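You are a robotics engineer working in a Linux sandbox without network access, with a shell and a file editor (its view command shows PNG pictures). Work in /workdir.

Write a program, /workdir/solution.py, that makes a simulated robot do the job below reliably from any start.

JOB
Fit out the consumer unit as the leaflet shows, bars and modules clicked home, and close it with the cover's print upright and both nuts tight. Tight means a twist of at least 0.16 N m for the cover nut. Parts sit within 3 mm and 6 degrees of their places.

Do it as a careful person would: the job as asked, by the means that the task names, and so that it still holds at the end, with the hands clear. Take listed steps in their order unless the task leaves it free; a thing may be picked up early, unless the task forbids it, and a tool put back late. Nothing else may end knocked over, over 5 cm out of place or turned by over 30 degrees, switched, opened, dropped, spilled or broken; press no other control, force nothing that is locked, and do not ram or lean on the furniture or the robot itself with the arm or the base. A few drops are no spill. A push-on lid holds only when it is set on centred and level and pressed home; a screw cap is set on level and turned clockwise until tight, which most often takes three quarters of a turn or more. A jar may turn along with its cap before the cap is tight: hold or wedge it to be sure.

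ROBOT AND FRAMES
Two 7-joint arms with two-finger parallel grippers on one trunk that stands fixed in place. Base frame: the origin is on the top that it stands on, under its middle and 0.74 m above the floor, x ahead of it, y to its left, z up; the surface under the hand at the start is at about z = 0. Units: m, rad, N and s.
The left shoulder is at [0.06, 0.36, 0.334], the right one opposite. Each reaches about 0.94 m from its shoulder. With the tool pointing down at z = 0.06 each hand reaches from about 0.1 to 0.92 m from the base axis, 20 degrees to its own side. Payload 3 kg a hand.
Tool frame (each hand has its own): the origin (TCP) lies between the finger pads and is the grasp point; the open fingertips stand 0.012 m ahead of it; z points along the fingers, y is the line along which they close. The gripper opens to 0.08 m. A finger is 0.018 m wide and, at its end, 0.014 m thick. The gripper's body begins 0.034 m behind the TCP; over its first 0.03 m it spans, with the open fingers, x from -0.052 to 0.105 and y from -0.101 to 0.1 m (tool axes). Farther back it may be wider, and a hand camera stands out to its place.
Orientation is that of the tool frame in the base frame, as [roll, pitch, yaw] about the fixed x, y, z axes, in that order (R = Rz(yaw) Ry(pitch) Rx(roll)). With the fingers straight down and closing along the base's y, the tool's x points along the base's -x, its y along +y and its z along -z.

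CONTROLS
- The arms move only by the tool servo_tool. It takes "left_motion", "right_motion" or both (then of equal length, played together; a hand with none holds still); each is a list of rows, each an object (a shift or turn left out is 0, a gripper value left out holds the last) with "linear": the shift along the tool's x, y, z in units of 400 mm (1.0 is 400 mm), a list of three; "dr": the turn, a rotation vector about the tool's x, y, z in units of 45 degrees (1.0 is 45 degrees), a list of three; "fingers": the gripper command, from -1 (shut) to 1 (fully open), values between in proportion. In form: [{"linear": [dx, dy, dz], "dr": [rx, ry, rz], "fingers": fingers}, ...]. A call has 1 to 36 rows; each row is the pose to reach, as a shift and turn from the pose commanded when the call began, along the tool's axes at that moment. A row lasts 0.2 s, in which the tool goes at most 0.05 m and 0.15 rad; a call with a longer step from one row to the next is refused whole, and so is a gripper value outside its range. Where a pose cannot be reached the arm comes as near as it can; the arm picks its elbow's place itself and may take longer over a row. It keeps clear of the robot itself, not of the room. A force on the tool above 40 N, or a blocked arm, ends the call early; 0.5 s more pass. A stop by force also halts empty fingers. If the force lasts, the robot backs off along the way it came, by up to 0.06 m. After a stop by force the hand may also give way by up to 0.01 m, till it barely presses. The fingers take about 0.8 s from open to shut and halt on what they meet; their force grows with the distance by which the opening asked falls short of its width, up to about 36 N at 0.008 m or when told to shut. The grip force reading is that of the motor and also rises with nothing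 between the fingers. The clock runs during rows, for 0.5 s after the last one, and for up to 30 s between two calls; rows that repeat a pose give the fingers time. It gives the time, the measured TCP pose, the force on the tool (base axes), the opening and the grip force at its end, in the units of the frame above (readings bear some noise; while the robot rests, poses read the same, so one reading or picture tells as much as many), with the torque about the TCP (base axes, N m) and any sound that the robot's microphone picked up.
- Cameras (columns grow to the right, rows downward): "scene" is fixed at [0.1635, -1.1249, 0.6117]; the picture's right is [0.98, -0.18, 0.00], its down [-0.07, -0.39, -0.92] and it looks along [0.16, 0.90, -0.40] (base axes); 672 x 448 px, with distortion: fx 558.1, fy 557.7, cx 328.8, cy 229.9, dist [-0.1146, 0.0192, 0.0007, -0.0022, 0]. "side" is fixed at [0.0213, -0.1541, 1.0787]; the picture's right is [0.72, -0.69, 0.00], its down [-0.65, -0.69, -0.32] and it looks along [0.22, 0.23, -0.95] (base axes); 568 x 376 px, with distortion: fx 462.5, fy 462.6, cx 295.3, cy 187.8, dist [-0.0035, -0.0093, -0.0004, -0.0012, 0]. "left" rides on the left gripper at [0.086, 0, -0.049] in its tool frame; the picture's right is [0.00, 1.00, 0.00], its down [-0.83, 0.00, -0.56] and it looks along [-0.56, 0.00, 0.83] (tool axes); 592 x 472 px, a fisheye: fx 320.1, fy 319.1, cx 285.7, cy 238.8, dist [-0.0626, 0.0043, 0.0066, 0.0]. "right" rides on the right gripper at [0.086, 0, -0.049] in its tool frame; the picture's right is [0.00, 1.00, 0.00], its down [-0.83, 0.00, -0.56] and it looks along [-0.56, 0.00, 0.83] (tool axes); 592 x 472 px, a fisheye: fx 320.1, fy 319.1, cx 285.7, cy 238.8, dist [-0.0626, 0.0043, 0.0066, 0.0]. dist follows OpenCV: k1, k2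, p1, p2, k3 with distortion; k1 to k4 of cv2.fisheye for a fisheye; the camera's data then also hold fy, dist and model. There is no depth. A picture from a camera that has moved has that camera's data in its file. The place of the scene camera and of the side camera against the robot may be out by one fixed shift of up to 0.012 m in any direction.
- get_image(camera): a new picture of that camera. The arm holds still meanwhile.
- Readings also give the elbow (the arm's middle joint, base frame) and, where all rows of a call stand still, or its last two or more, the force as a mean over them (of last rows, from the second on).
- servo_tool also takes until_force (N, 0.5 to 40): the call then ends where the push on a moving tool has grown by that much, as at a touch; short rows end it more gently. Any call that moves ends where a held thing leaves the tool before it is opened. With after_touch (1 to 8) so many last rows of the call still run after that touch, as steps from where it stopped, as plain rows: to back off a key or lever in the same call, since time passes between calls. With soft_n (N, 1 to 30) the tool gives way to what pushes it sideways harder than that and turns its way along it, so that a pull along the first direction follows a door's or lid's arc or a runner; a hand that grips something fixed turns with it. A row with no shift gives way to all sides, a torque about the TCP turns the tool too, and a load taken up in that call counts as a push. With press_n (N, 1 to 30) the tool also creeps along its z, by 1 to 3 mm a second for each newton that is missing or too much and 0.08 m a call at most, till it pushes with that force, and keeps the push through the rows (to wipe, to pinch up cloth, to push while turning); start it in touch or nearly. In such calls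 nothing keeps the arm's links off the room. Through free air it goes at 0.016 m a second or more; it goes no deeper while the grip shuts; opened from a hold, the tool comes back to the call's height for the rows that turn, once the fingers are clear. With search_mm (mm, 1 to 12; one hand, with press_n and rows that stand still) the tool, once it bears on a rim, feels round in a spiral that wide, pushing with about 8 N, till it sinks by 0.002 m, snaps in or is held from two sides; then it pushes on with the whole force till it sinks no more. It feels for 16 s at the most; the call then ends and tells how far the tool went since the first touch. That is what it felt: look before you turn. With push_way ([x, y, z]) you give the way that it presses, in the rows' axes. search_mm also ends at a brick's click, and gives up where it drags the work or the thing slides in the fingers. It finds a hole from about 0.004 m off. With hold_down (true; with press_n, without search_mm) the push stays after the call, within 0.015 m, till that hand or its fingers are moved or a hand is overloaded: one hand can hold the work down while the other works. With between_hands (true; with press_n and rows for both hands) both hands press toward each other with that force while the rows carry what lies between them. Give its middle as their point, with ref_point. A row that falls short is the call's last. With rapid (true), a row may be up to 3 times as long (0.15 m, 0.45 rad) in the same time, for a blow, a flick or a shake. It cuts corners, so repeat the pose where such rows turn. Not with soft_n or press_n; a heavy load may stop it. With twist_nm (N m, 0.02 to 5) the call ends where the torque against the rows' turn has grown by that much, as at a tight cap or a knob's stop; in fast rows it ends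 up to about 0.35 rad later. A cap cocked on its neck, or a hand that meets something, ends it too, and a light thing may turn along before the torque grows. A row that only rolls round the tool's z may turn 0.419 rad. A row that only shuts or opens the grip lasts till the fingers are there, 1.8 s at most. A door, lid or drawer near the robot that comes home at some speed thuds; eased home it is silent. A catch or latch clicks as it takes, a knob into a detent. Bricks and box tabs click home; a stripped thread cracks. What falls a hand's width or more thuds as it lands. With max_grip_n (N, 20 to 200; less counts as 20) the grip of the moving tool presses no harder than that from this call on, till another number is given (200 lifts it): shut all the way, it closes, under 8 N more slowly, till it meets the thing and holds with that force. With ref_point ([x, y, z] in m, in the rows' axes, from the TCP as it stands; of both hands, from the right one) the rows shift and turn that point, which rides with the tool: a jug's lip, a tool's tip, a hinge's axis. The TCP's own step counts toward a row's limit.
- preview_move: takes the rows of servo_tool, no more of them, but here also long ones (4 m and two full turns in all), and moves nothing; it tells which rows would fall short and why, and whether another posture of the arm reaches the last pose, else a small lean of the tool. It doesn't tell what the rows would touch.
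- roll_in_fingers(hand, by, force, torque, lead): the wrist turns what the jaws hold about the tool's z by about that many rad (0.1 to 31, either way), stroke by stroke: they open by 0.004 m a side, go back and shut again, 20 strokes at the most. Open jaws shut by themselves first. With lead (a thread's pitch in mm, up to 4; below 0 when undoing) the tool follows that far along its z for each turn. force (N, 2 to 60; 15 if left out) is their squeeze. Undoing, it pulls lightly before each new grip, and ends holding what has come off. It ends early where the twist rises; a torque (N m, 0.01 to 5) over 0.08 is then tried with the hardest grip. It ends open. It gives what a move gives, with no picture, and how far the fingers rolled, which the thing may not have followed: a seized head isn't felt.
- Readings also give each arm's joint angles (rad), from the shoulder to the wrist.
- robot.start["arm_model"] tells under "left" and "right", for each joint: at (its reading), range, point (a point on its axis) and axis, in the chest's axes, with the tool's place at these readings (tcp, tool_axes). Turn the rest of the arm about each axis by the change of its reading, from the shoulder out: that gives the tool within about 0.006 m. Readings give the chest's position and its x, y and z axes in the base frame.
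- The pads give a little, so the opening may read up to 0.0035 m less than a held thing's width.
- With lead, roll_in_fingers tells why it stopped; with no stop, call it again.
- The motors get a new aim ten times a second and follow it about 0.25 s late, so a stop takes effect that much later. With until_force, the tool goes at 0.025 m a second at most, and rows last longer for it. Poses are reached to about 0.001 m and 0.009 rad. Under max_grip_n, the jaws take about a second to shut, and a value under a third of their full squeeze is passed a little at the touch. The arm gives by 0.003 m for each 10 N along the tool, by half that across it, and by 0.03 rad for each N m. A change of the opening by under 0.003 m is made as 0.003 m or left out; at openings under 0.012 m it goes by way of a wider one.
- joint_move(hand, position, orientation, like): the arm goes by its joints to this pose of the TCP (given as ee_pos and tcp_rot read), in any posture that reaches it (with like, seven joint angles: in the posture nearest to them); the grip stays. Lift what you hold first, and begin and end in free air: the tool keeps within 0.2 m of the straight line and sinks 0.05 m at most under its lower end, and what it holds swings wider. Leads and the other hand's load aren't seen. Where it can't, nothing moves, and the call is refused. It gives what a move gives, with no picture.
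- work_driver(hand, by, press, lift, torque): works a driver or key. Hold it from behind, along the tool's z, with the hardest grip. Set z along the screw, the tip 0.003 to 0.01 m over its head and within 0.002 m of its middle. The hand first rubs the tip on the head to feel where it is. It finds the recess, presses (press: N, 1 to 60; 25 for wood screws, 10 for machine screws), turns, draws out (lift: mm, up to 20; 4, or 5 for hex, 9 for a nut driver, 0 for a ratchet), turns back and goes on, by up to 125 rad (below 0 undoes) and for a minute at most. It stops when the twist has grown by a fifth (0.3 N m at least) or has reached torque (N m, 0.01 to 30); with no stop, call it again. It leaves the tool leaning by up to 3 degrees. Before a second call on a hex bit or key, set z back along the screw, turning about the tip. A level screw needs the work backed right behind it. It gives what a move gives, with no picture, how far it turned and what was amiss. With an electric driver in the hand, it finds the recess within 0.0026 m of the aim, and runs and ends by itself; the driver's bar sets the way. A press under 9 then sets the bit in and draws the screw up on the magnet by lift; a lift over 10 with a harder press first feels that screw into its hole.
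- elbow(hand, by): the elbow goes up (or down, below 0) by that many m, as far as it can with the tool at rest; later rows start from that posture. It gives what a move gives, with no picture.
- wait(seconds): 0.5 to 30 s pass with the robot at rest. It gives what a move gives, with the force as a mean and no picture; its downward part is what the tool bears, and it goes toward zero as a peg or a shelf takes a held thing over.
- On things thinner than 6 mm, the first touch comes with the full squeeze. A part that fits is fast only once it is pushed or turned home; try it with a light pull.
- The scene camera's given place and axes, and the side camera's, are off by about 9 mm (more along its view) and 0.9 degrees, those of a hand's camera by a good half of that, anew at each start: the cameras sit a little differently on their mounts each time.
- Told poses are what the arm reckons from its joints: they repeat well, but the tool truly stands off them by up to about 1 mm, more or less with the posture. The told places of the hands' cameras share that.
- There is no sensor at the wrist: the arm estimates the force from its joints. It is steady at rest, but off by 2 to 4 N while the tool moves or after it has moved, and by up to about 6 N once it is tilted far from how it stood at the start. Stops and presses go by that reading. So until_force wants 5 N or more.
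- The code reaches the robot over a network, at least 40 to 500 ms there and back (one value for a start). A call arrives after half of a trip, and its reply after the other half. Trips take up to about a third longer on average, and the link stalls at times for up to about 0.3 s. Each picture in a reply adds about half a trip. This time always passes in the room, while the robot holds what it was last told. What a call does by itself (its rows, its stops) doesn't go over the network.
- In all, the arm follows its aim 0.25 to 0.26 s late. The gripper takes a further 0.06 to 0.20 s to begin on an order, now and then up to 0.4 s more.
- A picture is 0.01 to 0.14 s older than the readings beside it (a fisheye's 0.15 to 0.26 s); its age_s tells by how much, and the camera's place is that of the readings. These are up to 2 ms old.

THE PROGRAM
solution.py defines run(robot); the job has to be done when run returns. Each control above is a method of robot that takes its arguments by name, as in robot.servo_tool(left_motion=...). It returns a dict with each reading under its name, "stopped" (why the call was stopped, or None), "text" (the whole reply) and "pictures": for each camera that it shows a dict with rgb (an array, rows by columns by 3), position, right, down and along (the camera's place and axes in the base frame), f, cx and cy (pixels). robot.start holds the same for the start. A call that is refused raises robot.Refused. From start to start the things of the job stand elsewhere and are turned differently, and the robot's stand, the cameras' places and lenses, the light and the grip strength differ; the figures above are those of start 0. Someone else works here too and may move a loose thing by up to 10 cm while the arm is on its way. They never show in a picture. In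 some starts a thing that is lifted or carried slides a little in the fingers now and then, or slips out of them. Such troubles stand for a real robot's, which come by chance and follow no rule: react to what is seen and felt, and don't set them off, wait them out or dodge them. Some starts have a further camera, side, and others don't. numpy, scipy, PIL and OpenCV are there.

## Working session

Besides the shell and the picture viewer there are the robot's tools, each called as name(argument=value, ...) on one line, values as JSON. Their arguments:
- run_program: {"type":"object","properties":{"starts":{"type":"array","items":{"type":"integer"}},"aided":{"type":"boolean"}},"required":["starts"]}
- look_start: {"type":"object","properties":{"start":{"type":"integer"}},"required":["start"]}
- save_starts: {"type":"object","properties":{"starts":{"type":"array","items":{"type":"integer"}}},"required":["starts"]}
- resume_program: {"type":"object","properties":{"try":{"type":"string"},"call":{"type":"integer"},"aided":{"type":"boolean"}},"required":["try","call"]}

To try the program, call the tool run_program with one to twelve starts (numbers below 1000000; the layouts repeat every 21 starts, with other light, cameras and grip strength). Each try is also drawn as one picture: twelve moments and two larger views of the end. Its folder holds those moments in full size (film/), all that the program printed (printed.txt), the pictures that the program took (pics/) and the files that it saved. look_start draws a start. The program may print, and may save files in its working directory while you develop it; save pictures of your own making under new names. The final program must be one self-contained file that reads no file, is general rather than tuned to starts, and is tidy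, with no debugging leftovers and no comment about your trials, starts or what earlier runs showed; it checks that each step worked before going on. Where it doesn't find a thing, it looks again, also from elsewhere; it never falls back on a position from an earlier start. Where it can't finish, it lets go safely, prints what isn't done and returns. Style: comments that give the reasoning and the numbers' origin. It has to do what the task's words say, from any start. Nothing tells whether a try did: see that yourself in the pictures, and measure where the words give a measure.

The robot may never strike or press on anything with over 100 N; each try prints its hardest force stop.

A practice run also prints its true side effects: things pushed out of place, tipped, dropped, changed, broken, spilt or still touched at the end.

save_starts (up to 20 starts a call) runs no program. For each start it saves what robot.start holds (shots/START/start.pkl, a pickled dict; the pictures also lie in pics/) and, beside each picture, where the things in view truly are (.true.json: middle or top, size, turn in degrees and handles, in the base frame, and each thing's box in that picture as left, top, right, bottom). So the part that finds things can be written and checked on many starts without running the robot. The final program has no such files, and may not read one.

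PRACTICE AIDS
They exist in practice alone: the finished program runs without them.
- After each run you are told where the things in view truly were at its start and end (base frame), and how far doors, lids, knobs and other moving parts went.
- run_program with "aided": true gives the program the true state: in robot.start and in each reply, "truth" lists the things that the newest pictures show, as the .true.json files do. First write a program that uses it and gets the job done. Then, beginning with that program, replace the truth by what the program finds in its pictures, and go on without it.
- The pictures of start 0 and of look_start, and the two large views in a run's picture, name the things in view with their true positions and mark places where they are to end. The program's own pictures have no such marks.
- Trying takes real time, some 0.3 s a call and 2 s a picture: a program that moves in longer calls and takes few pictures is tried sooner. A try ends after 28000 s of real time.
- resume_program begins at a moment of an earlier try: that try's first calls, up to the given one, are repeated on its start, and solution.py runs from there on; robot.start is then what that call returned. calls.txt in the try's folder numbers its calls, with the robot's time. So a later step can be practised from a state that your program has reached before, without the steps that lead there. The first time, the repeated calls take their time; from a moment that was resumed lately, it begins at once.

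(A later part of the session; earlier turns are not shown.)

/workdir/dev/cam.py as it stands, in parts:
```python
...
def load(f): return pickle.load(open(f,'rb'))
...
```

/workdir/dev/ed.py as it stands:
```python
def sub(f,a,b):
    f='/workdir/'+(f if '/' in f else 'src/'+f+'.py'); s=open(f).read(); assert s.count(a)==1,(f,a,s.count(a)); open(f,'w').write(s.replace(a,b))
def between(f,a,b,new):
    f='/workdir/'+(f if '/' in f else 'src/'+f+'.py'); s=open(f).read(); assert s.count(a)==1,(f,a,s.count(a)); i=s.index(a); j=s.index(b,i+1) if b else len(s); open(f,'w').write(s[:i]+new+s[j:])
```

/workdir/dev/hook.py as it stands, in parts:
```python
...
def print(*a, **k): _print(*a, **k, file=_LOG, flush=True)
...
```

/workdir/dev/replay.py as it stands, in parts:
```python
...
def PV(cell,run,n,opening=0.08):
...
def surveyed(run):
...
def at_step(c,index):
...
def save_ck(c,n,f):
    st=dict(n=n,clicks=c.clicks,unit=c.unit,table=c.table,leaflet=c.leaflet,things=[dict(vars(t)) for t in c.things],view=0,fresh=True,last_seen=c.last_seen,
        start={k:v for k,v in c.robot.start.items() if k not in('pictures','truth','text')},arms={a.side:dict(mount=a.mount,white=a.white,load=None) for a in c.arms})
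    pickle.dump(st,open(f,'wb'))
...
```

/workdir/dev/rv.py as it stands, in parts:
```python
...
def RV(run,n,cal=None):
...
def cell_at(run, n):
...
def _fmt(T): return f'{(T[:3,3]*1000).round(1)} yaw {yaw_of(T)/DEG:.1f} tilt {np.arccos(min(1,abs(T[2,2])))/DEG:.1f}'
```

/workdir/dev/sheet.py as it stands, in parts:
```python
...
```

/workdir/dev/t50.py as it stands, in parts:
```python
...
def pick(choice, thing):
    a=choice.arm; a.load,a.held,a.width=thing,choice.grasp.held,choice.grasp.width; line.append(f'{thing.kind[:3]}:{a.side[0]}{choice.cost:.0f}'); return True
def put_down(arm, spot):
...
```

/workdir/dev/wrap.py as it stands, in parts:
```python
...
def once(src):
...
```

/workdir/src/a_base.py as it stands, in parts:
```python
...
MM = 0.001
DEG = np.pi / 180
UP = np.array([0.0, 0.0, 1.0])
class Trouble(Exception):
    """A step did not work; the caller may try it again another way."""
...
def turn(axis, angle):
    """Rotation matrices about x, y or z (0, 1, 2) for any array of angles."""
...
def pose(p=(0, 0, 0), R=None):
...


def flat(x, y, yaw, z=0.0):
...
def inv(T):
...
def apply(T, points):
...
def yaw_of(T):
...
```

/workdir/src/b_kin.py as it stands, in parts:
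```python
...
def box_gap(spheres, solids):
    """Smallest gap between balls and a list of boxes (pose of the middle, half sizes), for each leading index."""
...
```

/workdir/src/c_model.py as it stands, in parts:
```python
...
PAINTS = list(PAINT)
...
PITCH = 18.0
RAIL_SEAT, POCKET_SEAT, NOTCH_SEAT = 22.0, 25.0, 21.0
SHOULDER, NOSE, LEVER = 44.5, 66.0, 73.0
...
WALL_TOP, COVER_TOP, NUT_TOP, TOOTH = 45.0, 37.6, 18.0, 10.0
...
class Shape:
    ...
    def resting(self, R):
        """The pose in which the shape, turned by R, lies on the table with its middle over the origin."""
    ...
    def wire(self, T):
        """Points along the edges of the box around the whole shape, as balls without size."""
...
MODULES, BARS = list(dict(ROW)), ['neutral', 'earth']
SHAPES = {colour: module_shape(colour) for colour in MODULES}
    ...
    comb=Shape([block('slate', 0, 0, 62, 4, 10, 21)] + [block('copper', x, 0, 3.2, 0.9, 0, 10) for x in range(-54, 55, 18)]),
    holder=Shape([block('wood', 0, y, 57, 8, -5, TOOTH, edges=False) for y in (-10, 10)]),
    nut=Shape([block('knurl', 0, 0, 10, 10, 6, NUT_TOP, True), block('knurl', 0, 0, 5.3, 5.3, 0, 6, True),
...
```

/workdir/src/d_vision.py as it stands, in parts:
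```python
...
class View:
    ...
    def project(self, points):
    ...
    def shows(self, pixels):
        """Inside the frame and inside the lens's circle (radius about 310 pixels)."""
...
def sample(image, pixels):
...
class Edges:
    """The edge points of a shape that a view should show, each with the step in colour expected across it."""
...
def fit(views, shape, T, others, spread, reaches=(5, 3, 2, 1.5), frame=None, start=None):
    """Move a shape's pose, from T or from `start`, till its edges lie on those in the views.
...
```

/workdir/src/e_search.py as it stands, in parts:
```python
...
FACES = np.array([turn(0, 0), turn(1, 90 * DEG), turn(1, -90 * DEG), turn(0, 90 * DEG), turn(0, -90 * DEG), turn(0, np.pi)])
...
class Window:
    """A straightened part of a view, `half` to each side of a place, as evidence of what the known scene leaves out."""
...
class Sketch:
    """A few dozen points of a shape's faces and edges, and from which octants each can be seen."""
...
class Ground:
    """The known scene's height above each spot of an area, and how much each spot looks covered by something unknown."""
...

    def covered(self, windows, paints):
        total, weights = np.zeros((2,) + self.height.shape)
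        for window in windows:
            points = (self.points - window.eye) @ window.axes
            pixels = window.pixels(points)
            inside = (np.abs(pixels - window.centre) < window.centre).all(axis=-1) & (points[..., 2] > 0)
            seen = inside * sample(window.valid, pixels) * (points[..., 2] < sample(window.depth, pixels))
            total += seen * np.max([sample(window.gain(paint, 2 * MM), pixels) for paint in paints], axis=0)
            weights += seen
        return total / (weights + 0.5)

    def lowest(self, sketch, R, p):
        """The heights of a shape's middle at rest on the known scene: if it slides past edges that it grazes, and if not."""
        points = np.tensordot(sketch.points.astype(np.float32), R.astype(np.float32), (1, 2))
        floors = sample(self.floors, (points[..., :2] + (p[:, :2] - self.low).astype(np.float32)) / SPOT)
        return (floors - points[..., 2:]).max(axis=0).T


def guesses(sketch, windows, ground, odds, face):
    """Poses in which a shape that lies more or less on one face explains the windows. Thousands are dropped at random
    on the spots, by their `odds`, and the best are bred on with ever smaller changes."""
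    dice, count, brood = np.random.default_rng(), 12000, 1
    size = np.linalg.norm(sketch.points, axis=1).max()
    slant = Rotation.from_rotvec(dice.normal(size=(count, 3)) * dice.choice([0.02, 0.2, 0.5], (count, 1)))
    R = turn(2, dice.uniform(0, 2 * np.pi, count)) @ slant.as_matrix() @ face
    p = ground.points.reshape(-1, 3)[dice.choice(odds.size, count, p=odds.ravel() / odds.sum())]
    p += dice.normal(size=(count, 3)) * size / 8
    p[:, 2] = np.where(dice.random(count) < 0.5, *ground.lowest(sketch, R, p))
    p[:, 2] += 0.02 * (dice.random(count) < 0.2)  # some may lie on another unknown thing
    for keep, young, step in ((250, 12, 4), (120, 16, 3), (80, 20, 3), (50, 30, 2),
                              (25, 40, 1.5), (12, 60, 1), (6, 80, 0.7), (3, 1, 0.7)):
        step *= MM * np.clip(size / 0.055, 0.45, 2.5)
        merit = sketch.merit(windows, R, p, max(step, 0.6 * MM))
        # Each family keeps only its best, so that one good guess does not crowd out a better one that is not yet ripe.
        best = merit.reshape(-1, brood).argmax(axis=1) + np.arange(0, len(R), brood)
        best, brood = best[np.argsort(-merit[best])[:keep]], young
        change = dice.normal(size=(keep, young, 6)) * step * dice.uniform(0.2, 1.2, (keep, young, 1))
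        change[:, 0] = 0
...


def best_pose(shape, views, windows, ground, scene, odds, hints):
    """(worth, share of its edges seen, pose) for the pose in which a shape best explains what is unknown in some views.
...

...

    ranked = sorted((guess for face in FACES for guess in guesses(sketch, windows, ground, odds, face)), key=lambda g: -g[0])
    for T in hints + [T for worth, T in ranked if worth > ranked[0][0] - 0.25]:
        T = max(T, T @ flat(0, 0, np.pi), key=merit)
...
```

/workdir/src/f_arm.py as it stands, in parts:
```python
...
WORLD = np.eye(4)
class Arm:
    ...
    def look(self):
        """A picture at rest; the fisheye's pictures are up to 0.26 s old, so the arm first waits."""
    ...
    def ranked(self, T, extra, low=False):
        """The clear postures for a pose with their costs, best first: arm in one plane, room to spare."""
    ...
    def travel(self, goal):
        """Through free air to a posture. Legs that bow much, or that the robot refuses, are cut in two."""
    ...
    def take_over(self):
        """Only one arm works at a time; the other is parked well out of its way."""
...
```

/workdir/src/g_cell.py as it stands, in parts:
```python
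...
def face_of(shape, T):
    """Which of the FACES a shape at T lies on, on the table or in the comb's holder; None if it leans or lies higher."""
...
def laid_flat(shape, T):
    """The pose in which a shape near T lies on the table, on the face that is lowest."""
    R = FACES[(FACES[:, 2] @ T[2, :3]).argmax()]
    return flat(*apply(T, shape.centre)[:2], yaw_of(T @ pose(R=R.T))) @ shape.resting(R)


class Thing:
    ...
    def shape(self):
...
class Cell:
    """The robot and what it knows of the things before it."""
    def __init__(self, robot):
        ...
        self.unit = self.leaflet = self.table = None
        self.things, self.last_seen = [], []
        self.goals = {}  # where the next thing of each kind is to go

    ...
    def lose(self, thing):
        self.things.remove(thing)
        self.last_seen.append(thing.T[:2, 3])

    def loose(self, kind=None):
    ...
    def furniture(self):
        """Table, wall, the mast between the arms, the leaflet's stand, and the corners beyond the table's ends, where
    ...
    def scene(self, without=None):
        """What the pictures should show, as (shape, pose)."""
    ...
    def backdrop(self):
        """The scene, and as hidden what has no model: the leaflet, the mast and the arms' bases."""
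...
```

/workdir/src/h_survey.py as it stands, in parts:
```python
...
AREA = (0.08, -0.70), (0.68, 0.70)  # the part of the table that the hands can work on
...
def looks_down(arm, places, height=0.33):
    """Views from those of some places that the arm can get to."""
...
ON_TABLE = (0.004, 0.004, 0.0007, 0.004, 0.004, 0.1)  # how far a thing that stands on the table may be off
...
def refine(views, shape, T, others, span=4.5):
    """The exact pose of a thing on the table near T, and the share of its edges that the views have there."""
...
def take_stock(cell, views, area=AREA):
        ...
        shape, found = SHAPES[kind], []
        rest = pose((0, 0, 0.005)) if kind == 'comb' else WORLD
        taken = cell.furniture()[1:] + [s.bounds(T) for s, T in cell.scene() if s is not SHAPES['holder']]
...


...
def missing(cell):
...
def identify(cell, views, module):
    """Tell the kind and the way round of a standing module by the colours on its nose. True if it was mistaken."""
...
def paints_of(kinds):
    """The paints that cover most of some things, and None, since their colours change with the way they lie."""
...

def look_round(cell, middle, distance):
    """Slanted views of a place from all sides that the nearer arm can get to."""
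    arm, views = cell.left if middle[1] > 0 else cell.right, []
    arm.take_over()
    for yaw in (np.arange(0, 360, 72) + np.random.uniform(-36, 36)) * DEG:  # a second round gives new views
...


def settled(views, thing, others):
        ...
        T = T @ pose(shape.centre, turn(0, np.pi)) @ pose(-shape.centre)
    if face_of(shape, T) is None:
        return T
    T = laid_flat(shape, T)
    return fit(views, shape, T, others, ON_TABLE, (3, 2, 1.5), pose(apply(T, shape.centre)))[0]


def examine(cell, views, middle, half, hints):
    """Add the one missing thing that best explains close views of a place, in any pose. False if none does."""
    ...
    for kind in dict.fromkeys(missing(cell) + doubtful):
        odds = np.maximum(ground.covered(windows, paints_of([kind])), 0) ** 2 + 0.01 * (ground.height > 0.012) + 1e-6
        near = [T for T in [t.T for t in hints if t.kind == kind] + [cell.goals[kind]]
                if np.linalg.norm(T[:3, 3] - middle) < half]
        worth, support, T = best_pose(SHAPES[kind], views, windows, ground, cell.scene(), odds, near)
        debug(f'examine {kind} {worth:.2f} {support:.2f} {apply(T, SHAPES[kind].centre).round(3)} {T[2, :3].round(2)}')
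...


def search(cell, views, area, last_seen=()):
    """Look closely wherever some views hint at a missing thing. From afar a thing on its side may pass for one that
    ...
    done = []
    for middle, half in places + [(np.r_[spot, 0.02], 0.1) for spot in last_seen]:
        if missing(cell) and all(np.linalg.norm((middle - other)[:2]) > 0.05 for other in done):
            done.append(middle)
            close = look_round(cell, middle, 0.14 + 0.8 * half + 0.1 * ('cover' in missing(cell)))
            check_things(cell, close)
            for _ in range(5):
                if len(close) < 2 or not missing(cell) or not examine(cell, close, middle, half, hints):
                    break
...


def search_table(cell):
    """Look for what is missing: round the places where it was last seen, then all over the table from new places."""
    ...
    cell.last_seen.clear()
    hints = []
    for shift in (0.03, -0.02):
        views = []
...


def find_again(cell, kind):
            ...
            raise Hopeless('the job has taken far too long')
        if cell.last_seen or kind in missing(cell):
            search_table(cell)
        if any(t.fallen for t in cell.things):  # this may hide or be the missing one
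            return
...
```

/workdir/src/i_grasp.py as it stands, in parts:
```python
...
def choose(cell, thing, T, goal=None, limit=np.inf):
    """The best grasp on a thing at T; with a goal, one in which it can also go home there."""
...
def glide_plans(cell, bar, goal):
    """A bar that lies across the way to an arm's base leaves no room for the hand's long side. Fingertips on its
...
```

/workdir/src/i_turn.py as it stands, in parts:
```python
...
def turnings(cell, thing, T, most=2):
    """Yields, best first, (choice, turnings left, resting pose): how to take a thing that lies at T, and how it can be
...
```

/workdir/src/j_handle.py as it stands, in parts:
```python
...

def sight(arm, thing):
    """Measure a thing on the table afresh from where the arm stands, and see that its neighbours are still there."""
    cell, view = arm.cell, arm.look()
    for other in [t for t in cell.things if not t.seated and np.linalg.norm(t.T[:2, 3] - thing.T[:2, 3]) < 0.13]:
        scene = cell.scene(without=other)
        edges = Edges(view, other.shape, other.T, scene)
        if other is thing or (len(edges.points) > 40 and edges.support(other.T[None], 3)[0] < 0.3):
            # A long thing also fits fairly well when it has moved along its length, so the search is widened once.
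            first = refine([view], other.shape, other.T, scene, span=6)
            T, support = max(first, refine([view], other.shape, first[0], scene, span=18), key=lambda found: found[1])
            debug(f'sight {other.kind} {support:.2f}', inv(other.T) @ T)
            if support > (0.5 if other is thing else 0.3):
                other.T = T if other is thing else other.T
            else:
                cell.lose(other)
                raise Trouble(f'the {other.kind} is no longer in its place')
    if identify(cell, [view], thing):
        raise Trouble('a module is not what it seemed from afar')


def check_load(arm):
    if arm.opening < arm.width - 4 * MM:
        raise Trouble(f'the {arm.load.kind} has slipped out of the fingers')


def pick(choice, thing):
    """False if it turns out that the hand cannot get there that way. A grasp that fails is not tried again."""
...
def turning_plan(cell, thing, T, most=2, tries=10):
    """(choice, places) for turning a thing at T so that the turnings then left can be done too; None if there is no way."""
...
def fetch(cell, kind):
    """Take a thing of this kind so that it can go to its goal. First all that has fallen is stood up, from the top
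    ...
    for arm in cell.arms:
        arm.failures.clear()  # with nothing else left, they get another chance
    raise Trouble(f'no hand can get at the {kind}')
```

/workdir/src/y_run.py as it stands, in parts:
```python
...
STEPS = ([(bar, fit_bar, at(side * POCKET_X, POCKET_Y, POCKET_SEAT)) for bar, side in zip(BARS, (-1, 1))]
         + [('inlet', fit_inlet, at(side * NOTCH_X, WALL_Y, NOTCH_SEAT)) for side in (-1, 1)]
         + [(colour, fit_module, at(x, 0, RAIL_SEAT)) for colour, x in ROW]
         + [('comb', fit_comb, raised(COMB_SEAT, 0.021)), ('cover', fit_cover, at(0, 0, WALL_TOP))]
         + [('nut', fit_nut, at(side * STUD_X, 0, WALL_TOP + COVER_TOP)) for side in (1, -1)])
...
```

View /workdir/view/a.png

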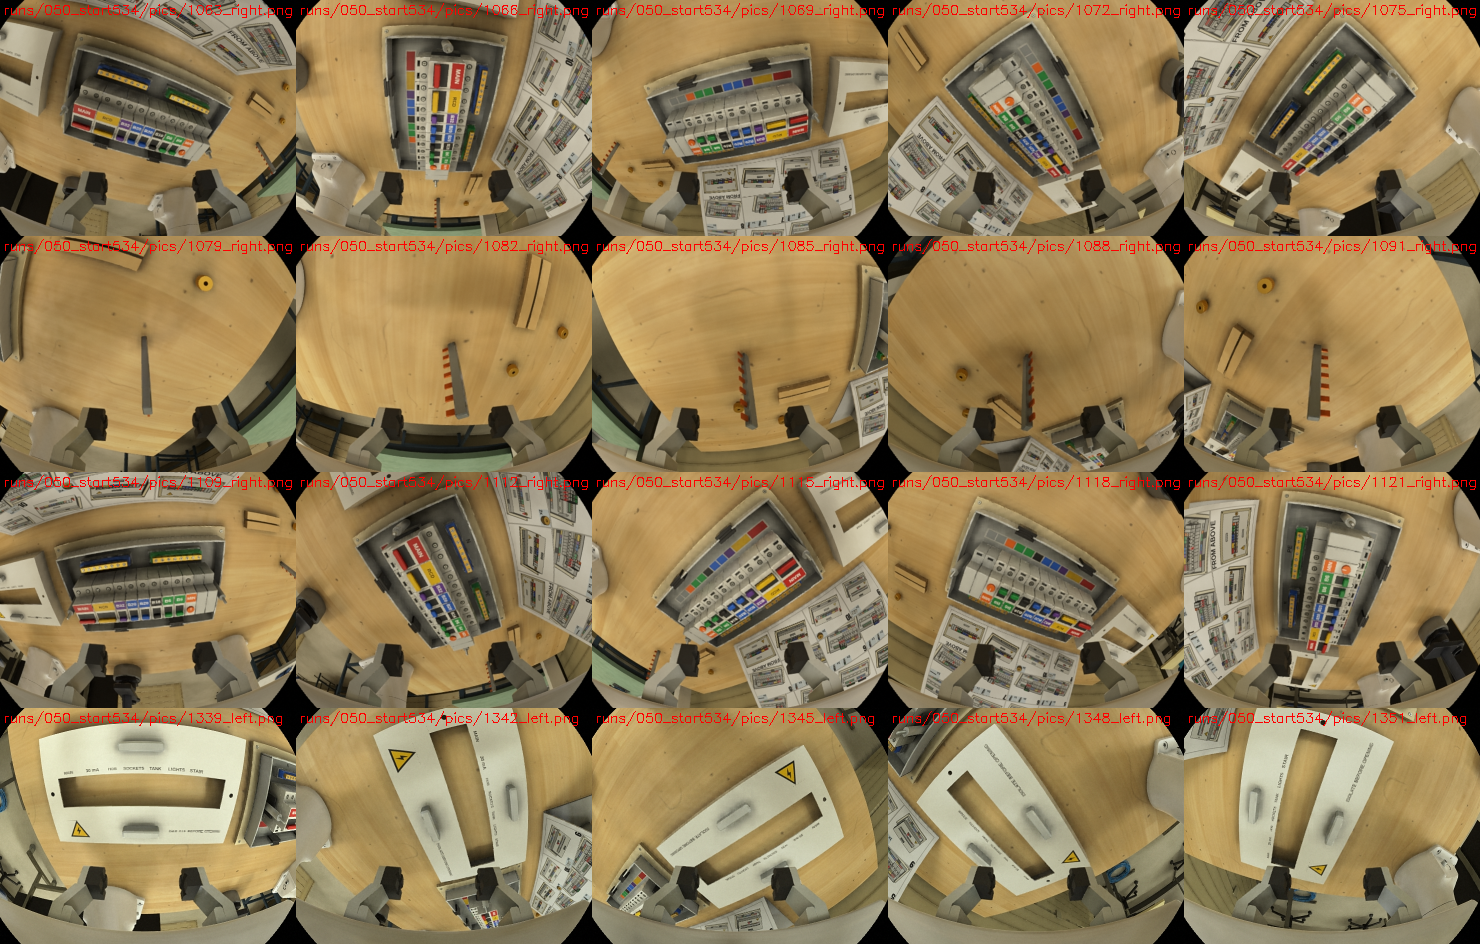

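```bash
cd /workdir; cat > dev/t74.py <<'E'
exec(open('/workdir/dev/replay.py').read())
def aim(views):
    A=sum(np.eye(3)-np.outer(v.told[:3,2],v.told[:3,2]) for v in views); return np.linalg.solve(A,sum((np.eye(3)-np.outer(v.told[:3,2],v.told[:3,2]))@v.told[:3,3] for v in views))
def ex(run,ns,op):
    c=at_step(surveyed(run),15); t=c.loose('comb')[0];  c.things.remove(t)
    vs=[PV(c,run,n,op) for n in ns]; m=aim(vs); print(ns,m)
    if not examine(c,vs,m,0.1,[]): return
    t=c.things[-1]; print(t.kind,_fmt(t.T),t.fallen,face_of(t.shape,t.T),apply(t.T,t.shape.centre)); 
    ch=choose(c,t,t.T,c.goals['comb'],65); print('choice',ch and ch.cost, 'turn',bool(turning_plan(c,t,t.T)), len(list(itertools.islice(turnings(c,t,t.T),10))))
    pickle.dump(t.T,open(f'{run}/comb{ns[0]}.pkl','wb'))
ex('runs/050_start534',[1125,1128,1131,1134,1137],0.06)
ex('runs/050_start534',[1160,1163,1166,1169,1172],0.06)
ex('runs/050_start425',[934,939,944,947,950],0.0)
E
time python3 dev/t74.py;  Q=runs/050_start534/pics; python3 dev/sheet.py view/a.png 5 0.5 $(for n in 1100 1103 1106 1160 1207 1125 1128 1131 1134 1137; do ls $Q/${n}_*.png; done)
```

```text
[1125, 1128, 1131, 1134, 1137] [ 0.3678 -0.4803  0.0222]
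   examine comb 1.36 0.90 [ 0.377 -0.475  0.062] [-1.  0. -0.] 
comb [ 367.5 -479.9   62.3] yaw -70.8 tilt 90.0 False 1 [ 0.3768 -0.475   0.0623]
choice 29.573960414034094 turn True 10
[1160, 1163, 1166, 1169, 1172] [ 0.0613 -0.3752  5.1197]
   examine comb 0.11 0.11 [ 0.15  -0.294  0.055] [-0.84 -0.51 -0.18] 
   leaflet 1.00 [ 15.5  -8.6   0.1   0.3   0.1 -48.2]
   leaflet 1.00 [ 13.2 -10.1  -0.    1.1   0.2 -43.7]
[934, 939, 944, 947, 950] [ 0.4942 -0.2916  0.0173]
   examine comb 1.54 0.90 [ 0.498 -0.287  0.01 ] [ 0.1  -0.99  0.1 ] 
comb [ 506.6 -280.9    9.4] yaw 123.7 tilt 84.0 True None [ 0.498  -0.2868  0.0105]
choice None turn False 0
real	1m22.166s
user	1m34.855s
sys	0m1.994s
```

View /workdir/view/a.png

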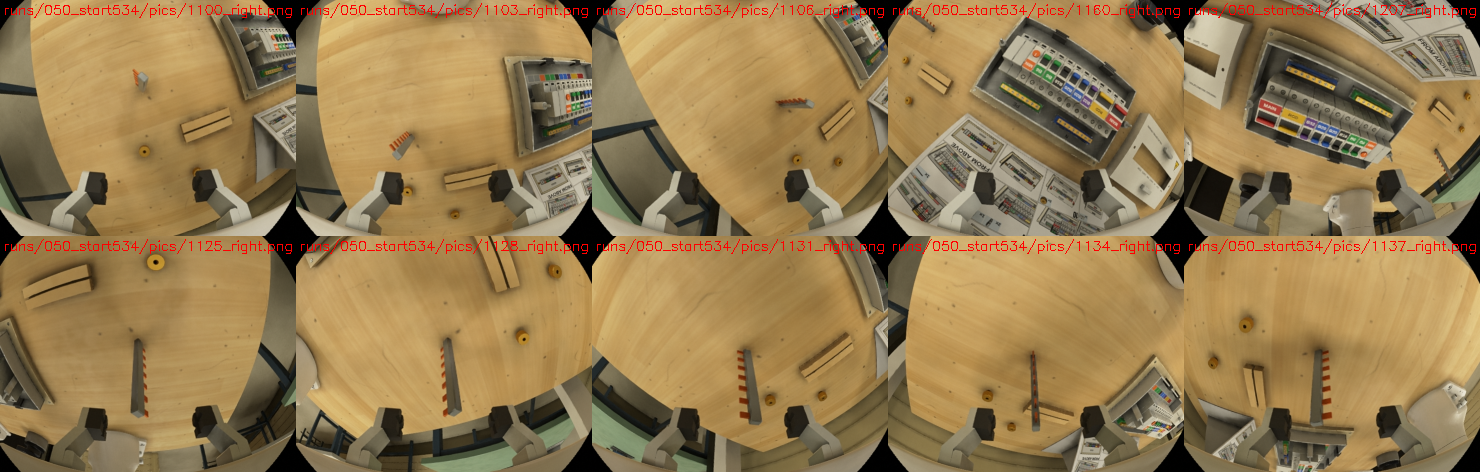

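```bash
cd /workdir; python3 - <<'E'
exec(open('/workdir/dev/ed.py').read())
# odds at the height of the thing's middle
sub('e_search','''    def covered(self, windows, paints):
        total, weights = np.zeros((2,) + self.height.shape)
        for window in windows:
            points = (self.points - window.eye) @ window.axes''','''    def covered(self, windows, paints, lift=0.0):
        total, weights = np.zeros((2,) + self.height.shape)
        for window in windows:
            points = (self.points + lift * UP - window.eye) @ window.axes''')
sub('e_search','''    def lowest(self, sketch, R, p):''','''    def odds(self, windows, paints, height):
        """The chance for each spot that a thing of that height is there, judged at its foot and at its middle."""
        each = [np.maximum(self.covered(windows, paints, lift), 0) ** 2 + 0.01 * (self.height > 0.012) + 1e-6
                for lift in (0, max(height / 2 - 0.007, 0))]
        return sum(odds.ravel() / odds.sum() for odds in each) / 2

    def lowest(self, sketch, R, p):''')
sub('e_search','p=odds.ravel() / odds.sum())]','p=odds)]')
sub('e_search','def best_pose(shape, views, windows, ground, scene, odds, hints):','def best_pose(shape, views, windows, ground, scene, paints, hints):')
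sub('e_search','''    ranked = sorted((guess for face in FACES for guess in guesses(sketch, windows, ground, odds, face)), key=lambda g: -g[0])
''','''    ranked = []
    for face in FACES:
        ranked += guesses(sketch, windows, ground, ground.odds(windows, paints, np.abs(face[2]) @ shape.size), face)
    ranked.sort(key=lambda guess: -guess[0])
''')
sub('h_survey','''        odds = np.maximum(ground.covered(windows, paints_of([kind])), 0) ** 2 + 0.01 * (ground.height > 0.012) + 1e-6
''','')
sub('h_survey','cell.scene(), odds, near)','cell.scene(), paints_of([kind]), near)')
E
cat > dev/t75.py <<'E'
exec(open('/workdir/dev/replay.py').read())
run='runs/050_start534'; c=at_step(surveyed(run),15); t=c.loose('comb')[0];  c.things.remove(t)
vs=[PV(c,run,n,0.06) for n in [1125,1128,1131,1134,1137]]; m=np.array([0.368,-0.48,0.02]); half=0.1
windows = [Window(view, c.backdrop(), m, half, max(MM, half / 150)) for view in vs]; g=Ground(c.scene(), m[:2] - half, m[:2] + half)
sk=Sketch(SHAPES['comb']); P=paints_of(['comb']); print([p and PAINTS[p] for p in P])
for h in (0,0.124):
    odds=g.odds(windows,P,h); d=np.linalg.norm(g.points.reshape(-1,3)[:,:2]-(0.377,-0.475),axis=1); print(h,odds[d<0.012].sum())
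    print([round(max(x[0] for x in guesses(sk,windows,g,odds,FACES[1])),2) for _ in range(10)])
E
python3 dev/t75.py | sed 's/np.float64//g'
```

```text
[None, 'slate']
0 0.011562499999999996
[(0.48), (0.48), (0.48), (0.48), (0.47), (0.44), (0.45), (0.47), (0.48), (0.47)]
0.124 0.01951683358699135
[(0.47), (0.47), (0.47), (0.41), (0.48), (0.42), (0.39), (0.45), (0.46), (0.46)]
```

```bash
cd /workdir; python3 - <<'E'
exec(open('/workdir/dev/ed.py').read())
sub('g_cell','self.things, self.last_seen = [], []','self.things, self.lost = [], []')
sub('g_cell','self.last_seen.append(thing.T[:2, 3])','self.lost.append(thing)')
sub('g_cell','''    """The pose in which a shape near T lies on the table, on the face that is lowest."""
    R = FACES[(FACES[:, 2] @ T[2, :3]).argmax()]
    return flat(*apply(T, shape.centre)[:2], yaw_of(T @ pose(R=R.T))) @ shape.resting(R)''','''    """The pose in which a shape near T lies on the table, on its lowest face. Only its holder keeps the comb upright."""
    R = FACES[(FACES[:, 2] @ T[2, :3]).argmax()]
    floor = HOLDER_FLOOR * MM if shape is SHAPES['comb'] and R[2, 2] > 0.5 else 0.0
    return flat(*apply(T, shape.centre)[:2], yaw_of(T @ pose(R=R.T)), floor) @ shape.resting(R)''')
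sub('c_model','RAIL_SEAT, POCKET_SEAT, NOTCH_SEAT = 22.0, 25.0, 21.0','RAIL_SEAT, POCKET_SEAT, NOTCH_SEAT, HOLDER_FLOOR = 22.0, 25.0, 21.0, 5.0')
sub('c_model',"57, 8, -5, TOOTH","57, 8, -HOLDER_FLOOR, TOOTH")
sub('h_survey',"rest = pose((0, 0, 0.005)) if kind == 'comb' else WORLD","rest = laid_flat(shape, WORLD)")
sub('h_survey','def search(cell, views, area, last_seen=()):','def search(cell, views, area, lost=()):')
sub('h_survey','''    for middle, half in places + [(np.r_[spot, 0.02], 0.1) for spot in last_seen]:''','''    for middle, half in places + [(np.r_[np.clip(t.T[:2, 3], *AREA), 0.02], 0.1) for t in lost]:''')
sub('h_survey','not examine(cell, close, middle, half, hints):','not examine(cell, close, middle, half, [*hints, *lost]):')
between('h_survey','def search_table(cell):','    hints = []\n','''def search_table(cell, lost):
    """Look for what is missing: round the places where things were lost, then all over the table from new places."""
    for thing in lost:
        if missing(cell):
            x, y = np.clip(thing.T[:2, 3], *AREA)
            arm = cell.left if y > 0 else cell.right
            arm.take_over()
            places = [(max(x + dx, 0.25), y + dy) for dx, dy in ((0.05, 0), (-0.03, 0.07), (-0.03, -0.07))]
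            search(cell, looks_down(arm, places, 0.3), np.clip([(x - 0.2, y - 0.2), (x + 0.2, y + 0.2)], *AREA), [thing])
''')
sub('h_survey','''        if cell.last_seen or kind in missing(cell):
            search_table(cell)
''','''        lost, cell.lost = cell.lost, []
        if lost or kind in missing(cell):
            search_table(cell, lost)
            cell.lost = [t for t in lost if t.kind == kind and kind in missing(cell)]
''')
sub('dev/replay.py',',last_seen=c.last_seen','')
E
grep -n 'last_seen' src/* dev/m4.py dev/hook.py; cat dev/m4.py
cat > dev/t76.py <<'E'
"""edge counts and visible share in the logged sight views"""
exec(open('/workdir/dev/rv.py').read())
import re
rows=[]
for f in sorted(glob.glob('runs/04[0-9]*/log.txt')):
    if '048_start38' in f: continue
    run=f[:-8]
    for n,k,s in re.findall(r'v(\d+)   sight (\w+) ([\d.]+)',open(f).read()):
        try: c=cell_at(run,int(n)); v=RV(run,int(n))
        except Exception: continue
        ts=c.loose(k)
        if not ts: continue
        t=min(ts,key=lambda t: np.linalg.norm((t.T-v.tool)[:2,3]))
        e=Edges(v,t.shape,t.T,c.scene(without=t)); px=v.project(t.shape.wire(t.T)[:,:3])
        rows.append((k,len(e.points),float((sample(v.clear,px[None])[0]*v.shows(px)).mean()),float(s),face_of(t.shape,t.T),run[5:],n))
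for k in sorted({r[0] for r in rows}):
    R_=[r for r in rows if r[0]==k]; print(k,len(R_),'n',np.percentile([r[1] for r in R_],[0,10,50]),'share',np.percentile([r[2] for r in R_],[0,10,50]).round(2))
for r in rows:
    if r[1]<18 or r[2]<0.45: print(r[0],r[1],round(r[2],2),*r[3:])
E
python3 dev/t76.py
```

```text
# recovery drill: each listed step's thing is let fall once, after the lift or above its place
DRILL = {0: 'home', 1: 'lift', 2: 'home', 3: 'lift', 7: 'home', 12: 'home', 15: 'home', 16: 'lift', 17: 'home', 18: 'lift'}
_carry = carry; _pending = {}
def _drop(arm):
    print('   DRILL drop', arm.load.kind, _fmt(arm.tool)); arm.grip(arm.width + 0.012); arm.grip(SHUT); check_load(arm)
def carry(arm, goals):
    when = _pending.pop('when', None) if np.linalg.norm((goals[0] - arm.cell.unit)[:2, 3]) < 0.15 and goals[0][2, 3] > 0.01 else None
    if when == 'lift': _drop(arm)
    r = _carry(arm, goals)
    if when == 'home': _drop(arm)
    return r
def run(robot):
    global VERBOSE
    cell = begin(robot)
    if not STATE:
        survey(cell); checkpoint(cell, 'survey')
    VERBOSE = True
    flip = int(abs(cell.unit[1, 3]) * 1000) > 60
    try:
        for i, step in list(enumerate(STEPS))[sum(t.seated and t.kind != 'holder' for t in cell.things):]:
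            print('STEP', i, step[0])
            _pending['when'] = {'home': 'lift', 'lift': 'home', None: None}[DRILL.get(i)] if flip else DRILL.get(i)
            try: do_step(cell, i)
            except (Trouble, Hopeless) as t:
                _print('gave up', t)
                if 3 < i < 15 or i == 16: break
            checkpoint(cell, i)
        _print('done')
    except (Trouble, Hopeless) as t:
        _print('gave up', t)
    clear_hands(cell)
black 27 n [ 64.   79.4 123. ] share [0.99 1.   1.  ]
blank 37 n [42.  91.6 94. ] share [1. 1. 1.]
blue 68 n [ 52.   66.7 118.5] share [1. 1. 1.]
comb 23 n [35. 64. 64.] share [1. 1. 1.]
cover 21 n [168. 179. 191.] share [0.47 0.48 0.53]
earth 69 n [24. 47. 89.] share [0.48 0.98 1.  ]
green 65 n [ 45.   64.4 119. ] share [0.91 1.   1.  ]
inlet 75 n [18.  25.8 41. ] share [0.88 1.   1.  ]
neutral 66 n [ 12.  77. 107.] share [0.59 0.96 1.  ]
nut 49 n [24. 30. 34.] share [1. 1. 1.]
orange 21 n [ 76. 121. 126.] share [0.89 1.   1.  ]
purple 46 n [ 52.   64.5 121. ] share [0.59 1.   1.  ]
red 19 n [161. 164. 168.] share [1. 1. 1.]
yellow 19 n [141.  142.8 164. ] share [1. 1. 1.]
neutral 12 1.0 0.92 2 045_start16 33
```

```bash
cd /workdir; python3 - <<'E'
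exec(open('/workdir/dev/ed.py').read())
between('j_handle','def sight(arm, thing):','def check_load','''def sight(arm, thing):
    """Measure a thing on the table afresh, and see that its neighbours are still there. If too little of it shows from
    where the arm stands, the arm looks round it and comes back."""
    cell, view, posture = arm.cell, arm.look(), arm.q
    views = [view]
    if thing.kind != 'cover' and sample(view.clear, view.project(thing.shape.wire(thing.T)[None, :, :3])).mean() < 0.7:
        views += look_round(arm, apply(thing.T, thing.shape.centre), 0.24)
        arm.travel(posture)
    for other in [t for t in cell.loose() if np.linalg.norm(t.T[:2, 3] - thing.T[:2, 3]) < 0.13]:
        scene = cell.scene(without=other)
        edges = Edges(view, other.shape, other.T, scene)
        if other is thing or (len(edges.points) > 40 and edges.support(other.T[None], 3)[0] < 0.3):
            # A long thing also fits fairly well when it has moved along its length, so the search is widened once.
            first = refine(views, other.shape, other.T, scene, span=6)
            T, support = max(first, refine(views, other.shape, first[0], scene, span=18), key=lambda found: found[1])
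            debug(f'sight {other.kind} {support:.2f}', inv(other.T) @ T)
            if support > (0.5 if other is thing else 0.3):
                other.T = T if other is thing else other.T
            else:
                cell.lose(other)
                raise Trouble(f'the {other.kind} is no longer in its place')
    if identify(cell, views, thing):
        raise Trouble('a module is not what it seemed from afar')


''')
sub('h_survey','''def look_round(cell, middle, distance):
    """Slanted views of a place from all sides that the nearer arm can get to."""
    arm, views = cell.left if middle[1] > 0 else cell.right, []
''','''def look_round(arm, middle, distance):
    """Slanted views of a place from all sides that an arm can get to."""
    views = []
''')
sub('h_survey',"close = look_round(cell, middle, 0.14","arm = cell.left if middle[1] > 0 else cell.right\n            close = look_round(arm, middle, 0.14")
sub('j_handle','''        arm.failures.clear()  # with nothing else left, they get another chance
''','''        arm.failures.clear()  # with nothing else left, they get another chance
    for thing in cell.loose(kind):
        cell.lose(thing)  # and a new look may show that it does not lie as it seemed to
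''')
E
cat > dev/drops.py <<'E'
"""Plausible resting poses of a dropped thing."""
exec(open('/workdir/dev/replay.py').read())
def debug(*a): pass
import multiprocessing as mp
cv2.setNumThreads(1)
def dropped(c,kind,centre,spread,dice,faces):
    shape=SHAPES[kind]; sk=Sketch(shape)
    while True:
        x,y=centre+dice.normal(size=2)*spread; yaw=dice.uniform(0,6.28) if dice.random()<0.5 or kind!='comb' else np.pi/2+dice.normal()*0.4
        g=Ground(c.scene(),(x-0.1,y-0.1),(x+0.1,y+0.1)); F=FACES[dice.choice(faces)]
        R=np.array([turn(2,yaw)@turn(1,a*DEG)@turn(0,b*DEG)@F for a in np.arange(-30,31,1) for b in range(-30,31,5)])
        z=g.lowest(sk,R,np.tile([x,y,0],(len(R),1)))[1]; i=z.argmin(); T=pose(np.array([x,y,z[i]])-R[i]@shape.centre,R[i])
        if box_gap(shape.wire(T),c.furniture()[1:])>-0.008 and (np.abs(apply(inv(c.unit),(x,y,0))[:2])>(0.15,0.095)).any() and i//13 not in (0,60) and (i%13 not in (0,12)): return T
E
cat > dev/t77.py <<'E'
exec(open('/workdir/dev/drops.py').read())
def one(k):
    dice=np.random.default_rng(k)
    c=at_step(surveyed('runs/050_start425'),15) if k%3==0 else at_step(cell_at(('runs/049_start38','runs/049_start39')[k%3-1],23),15)
    t=c.loose('comb')[0]; c.things.remove(t); H=t.T; t.T=dropped(c,'comb',H[:2,3]+(0,0.02),0.04,dice,[3,4]); c.things.append(t); t0=time.process_time()
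    p=turning_plan(c,t,t.T); t1=time.process_time()
    d=None if p or 'drag_plans' not in globals() else next(drag_plans(c,t),None)
    return k,bool(p),f"{k} {'ok' if p else 'drag' if d else 'NONE'} {((apply(t.T,t.shape.centre)-H[:3,3])*1000).round()} yaw {yaw_of(t.T)/DEG%180:.0f} face {face_of(t.shape,t.T)} {p and round(p[0].cost)} {t1-t0:.0f}s {time.process_time()-t1:.0f}s"
if __name__=='__main__':
    ks=[int(a) for a in sys.argv[1:]] or range(60); n=0
    with mp.Pool(2) as P:
        for k,ok,s in P.imap(one,ks):
            n+=ok
            if not ok: print(s,flush=True)
    print(n,len(ks))
E
time timeout 560 python3 dev/t77.py
```

```text
5 NONE [-32. -33.   1.] yaw 100 face None None 0s 0s
6 NONE [-34.  35.  -1.] yaw 75 face None None 0s 0s
8 NONE [-70. -33.  -1.] yaw 104 face None None 0s 0s
10 NONE [-44.  -9.  -1.] yaw 96 face None None 0s 0s
13 NONE [  73. -103.   -1.] yaw 92 face None None 0s 0s
15 NONE [-57. -17.  -1.] yaw 78 face None None 0s 0s
19 NONE [-58.  44.  -1.] yaw 104 face None None 0s 0s
20 NONE [-48. -14.  -1.] yaw 90 face None None 0s 0s
22 NONE [-56. -28.   4.] yaw 55 face None None 0s 0s
26 NONE [ -77. -101.   -1.] yaw 76 face None None 0s 0s
28 NONE [-48.  25.  -1.] yaw 78 face None None 0s 0s
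33 NONE [40. 16.  8.] yaw 132 face None None 0s 0s
35 NONE [-46.  51.   1.] yaw 107 face None None 0s 0s
36 NONE [-44.   8.  -1.] yaw 85 face None None 0s 0s
37 NONE [ 21. -82.  -1.] yaw 66 face None None 0s 0s
40 NONE [-46. -23.  -1.] yaw 108 face None None 0s 0s
41 NONE [-49.  31.   4.] yaw 118 face None None 0s 0s
43 NONE [10. 47. 14.] yaw 122 face None None 2s 0s
46 NONE [-57.  19.  -1.] yaw 92 face None None 0s 0s
52 NONE [-33.  30.  -1.] yaw 88 face None None 0s 0s
40 60
real	1m22.055s
user	2m40.548s
sys	0m1.235s
```

```bash
cd /workdir; grep -h -o 'examine comb 1.*' runs/*/log.txt | cut -c1-90 | uniq | head -30; grep -h -A1 'turn comb' runs/*/log.txt | cut -c1-170 | head -20
sed -i 's/z=g.lowest(sk,R,np.tile(\[x,y,0\],(len(R),1)))\[1\]; i=z.argmin()/z=g.lowest(sk,R,np.tile([x,y,0],(len(R),1)))[1]; i=(z+R[:,2,2]*0.004*(kind=="comb")).argmin()/' dev/drops.py;  time timeout 560 python3 dev/t77.py
```

```text
examine comb 1.50 0.85 [ 0.56  -0.159  0.004] [ 0.   -1.    0.08] 
examine comb 1.50 0.85 [ 0.56  -0.159  0.004] [-0.   -1.    0.09] 
examine comb 1.08 0.88 [0.33  0.056 0.071] [-0.01  0.33  0.95] 
   turn comb right cost 54 w 0.011 [ 556.2 -151.9   16.1] yaw 78.7 tilt 45.0 -> [ 395. -188.   56.] yaw 90.0 tilt 45.0 
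   v129   sight comb 0.95 -0.5 -0.1 0.0 -0 5 0
5 NONE [-32. -33.   1.] yaw 100 face None None 0s 0s
19 NONE [-58.  44.  -1.] yaw 104 face 3 None 0s 0s
52 NONE [-33.  30.  -1.] yaw 88 face 3 None 0s 0s
57 60
real	1m47.556s
user	3m31.948s
sys	0m1.628s
```

```bash
cd /workdir; python3 - <<'E'
exec(open('/workdir/dev/ed.py').read())
sub('h_survey','''    if face_of(shape, T) is None:
        return T
    T = laid_flat(shape, T)
    return fit(views, shape, T, others, ON_TABLE, (3, 2, 1.5), pose(apply(T, shape.centre)))[0]
''','''    level = laid_flat(shape, T)
    if face_of(shape, T) is None and np.abs(shape.wire(T) - shape.wire(level)).max() > 3.5 * MM:
        return T
    return fit(views, shape, level, others, ON_TABLE, (3, 2, 1.5), pose(apply(level, shape.centre)))[0]
''')
E
cat > dev/t78.py <<'E'
"""dry fetch after a drop near the pick-up place"""
exec(open('/workdir/dev/drops.py').read())
RUNS=[f[:-14] for f in sorted(glob.glob('runs/04[3-9]*/ck_survey.pkl'))]
line=[]
def pick(choice, thing):
    a=choice.arm; a.load,a.held,a.width=thing,choice.grasp.held,choice.grasp.width; line.append(f'{thing.kind[:3]}:{a.side[0]}{choice.cost:.0f}'); return True
def put_down(arm, spot):
    arm.load.T=laid_flat(arm.load.shape,spot); arm.load=None; line.append('>')
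def find_again(c,k): pass
Cell.lose=lambda c,t: None
def tow(cell, bar, goal):
    pl=next(glide_plans(cell,bar,goal),None)
    if pl: bar.T=pl[-1][-1]; line.append(f'[tow]')
    return bool(pl)
def drag(cell, thing, goal):
    pl=next(drag_plans(cell,thing),None)
    if pl: thing.T=laid_flat(thing.shape,pl[-1][-1]); line.append(f'[drag {len(pl[-1])}]')
    return bool(pl)
def case(k):
    dice=np.random.default_rng(k); run=RUNS[k%len(RUNS)]; i=dice.choice([0,1,2,3,4,5,6,7,8,9,10,11,12,13,14,15,15,17,18]); kind=STEPS[i][0]
    c=at_step(cell_at(run,23),i); t=c.loose(kind)[0]; c.things.remove(t); H=t.T
    t.T=dropped(c,kind,H[:2,3],0.035,dice,[3,4] if kind=='comb' else [1,2,1,2,1,2,0,3,4] if kind in MODULES else [0,3,4,3,4] if kind in BARS else [0,3,4,3,4,1] if kind=='inlet' else [0,5,3]); c.things.append(t)
    if np.abs(t.shape.wire(t.T)-t.shape.wire(laid_flat(t.shape,t.T))).max()<0.0035: t.T=laid_flat(t.shape,t.T)
    return run,c,t
def one(k):
    line.clear(); run,c,t=case(k); T=t.T; t0=time.process_time(); ok=True
    if min(np.linalg.norm(t.shape.wire(T)[:,:2]-a.chain.shoulder[:2],axis=1).min() for a in c.arms)<0.08 or T[0,3]<0.07: return None,''
    try: fetch(c,t.kind)
    except Trouble as e: ok=False
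    return ok,f"{k} {'ok' if ok else 'FAIL'} {run[9:]} {t.kind} {(apply(T,t.shape.centre)*1000).round()} yaw {yaw_of(T)/DEG%180:.0f} face {face_of(t.shape,T)} {T[2,:3].round(2)} {' '.join(line)} {time.process_time()-t0:.0f}s"
if __name__=='__main__':
    ks=eval(sys.argv[1]); n=m=0
    with mp.Pool(2) as P:
        for ok,s in P.imap_unordered(one,ks):
            if ok is None: continue
            n+=ok; m+=1
            if not ok or len(ks)<30 or 'drag' in s: print(s,flush=True)
    print(n,m)
E
timeout 1700 python3 dev/t78.py 'range(200)' > view/t78.txt 2>&1 & sleep 570; cat view/t78.txt
```

```text
multiprocessing.pool.RemoteTraceback: 
"""
Traceback (most recent call last):
  File "/workdir/dev/t78.py", line 26, in one
    line.clear(); run,c,t=case(k); T=t.T; t0=time.process_time(); ok=True
                          ~~~~^^^
  File "/workdir/dev/t78.py", line 21, in case
    c=at_step(cell_at(run,23),i); t=c.loose(kind)[0]; c.things.remove(t); H=t.T
  File "<string>", line 30, in at_step
IndexError: list index out of range
"""

The above exception was the direct cause of the following exception:

Traceback (most recent call last):
  File "/workdir/dev/t78.py", line 34, in <module>
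    for ok,s in P.imap_unordered(one,ks):
                ~~~~~~~~~~~~~~~~^^^^^^^^
IndexError: list index out of range
```

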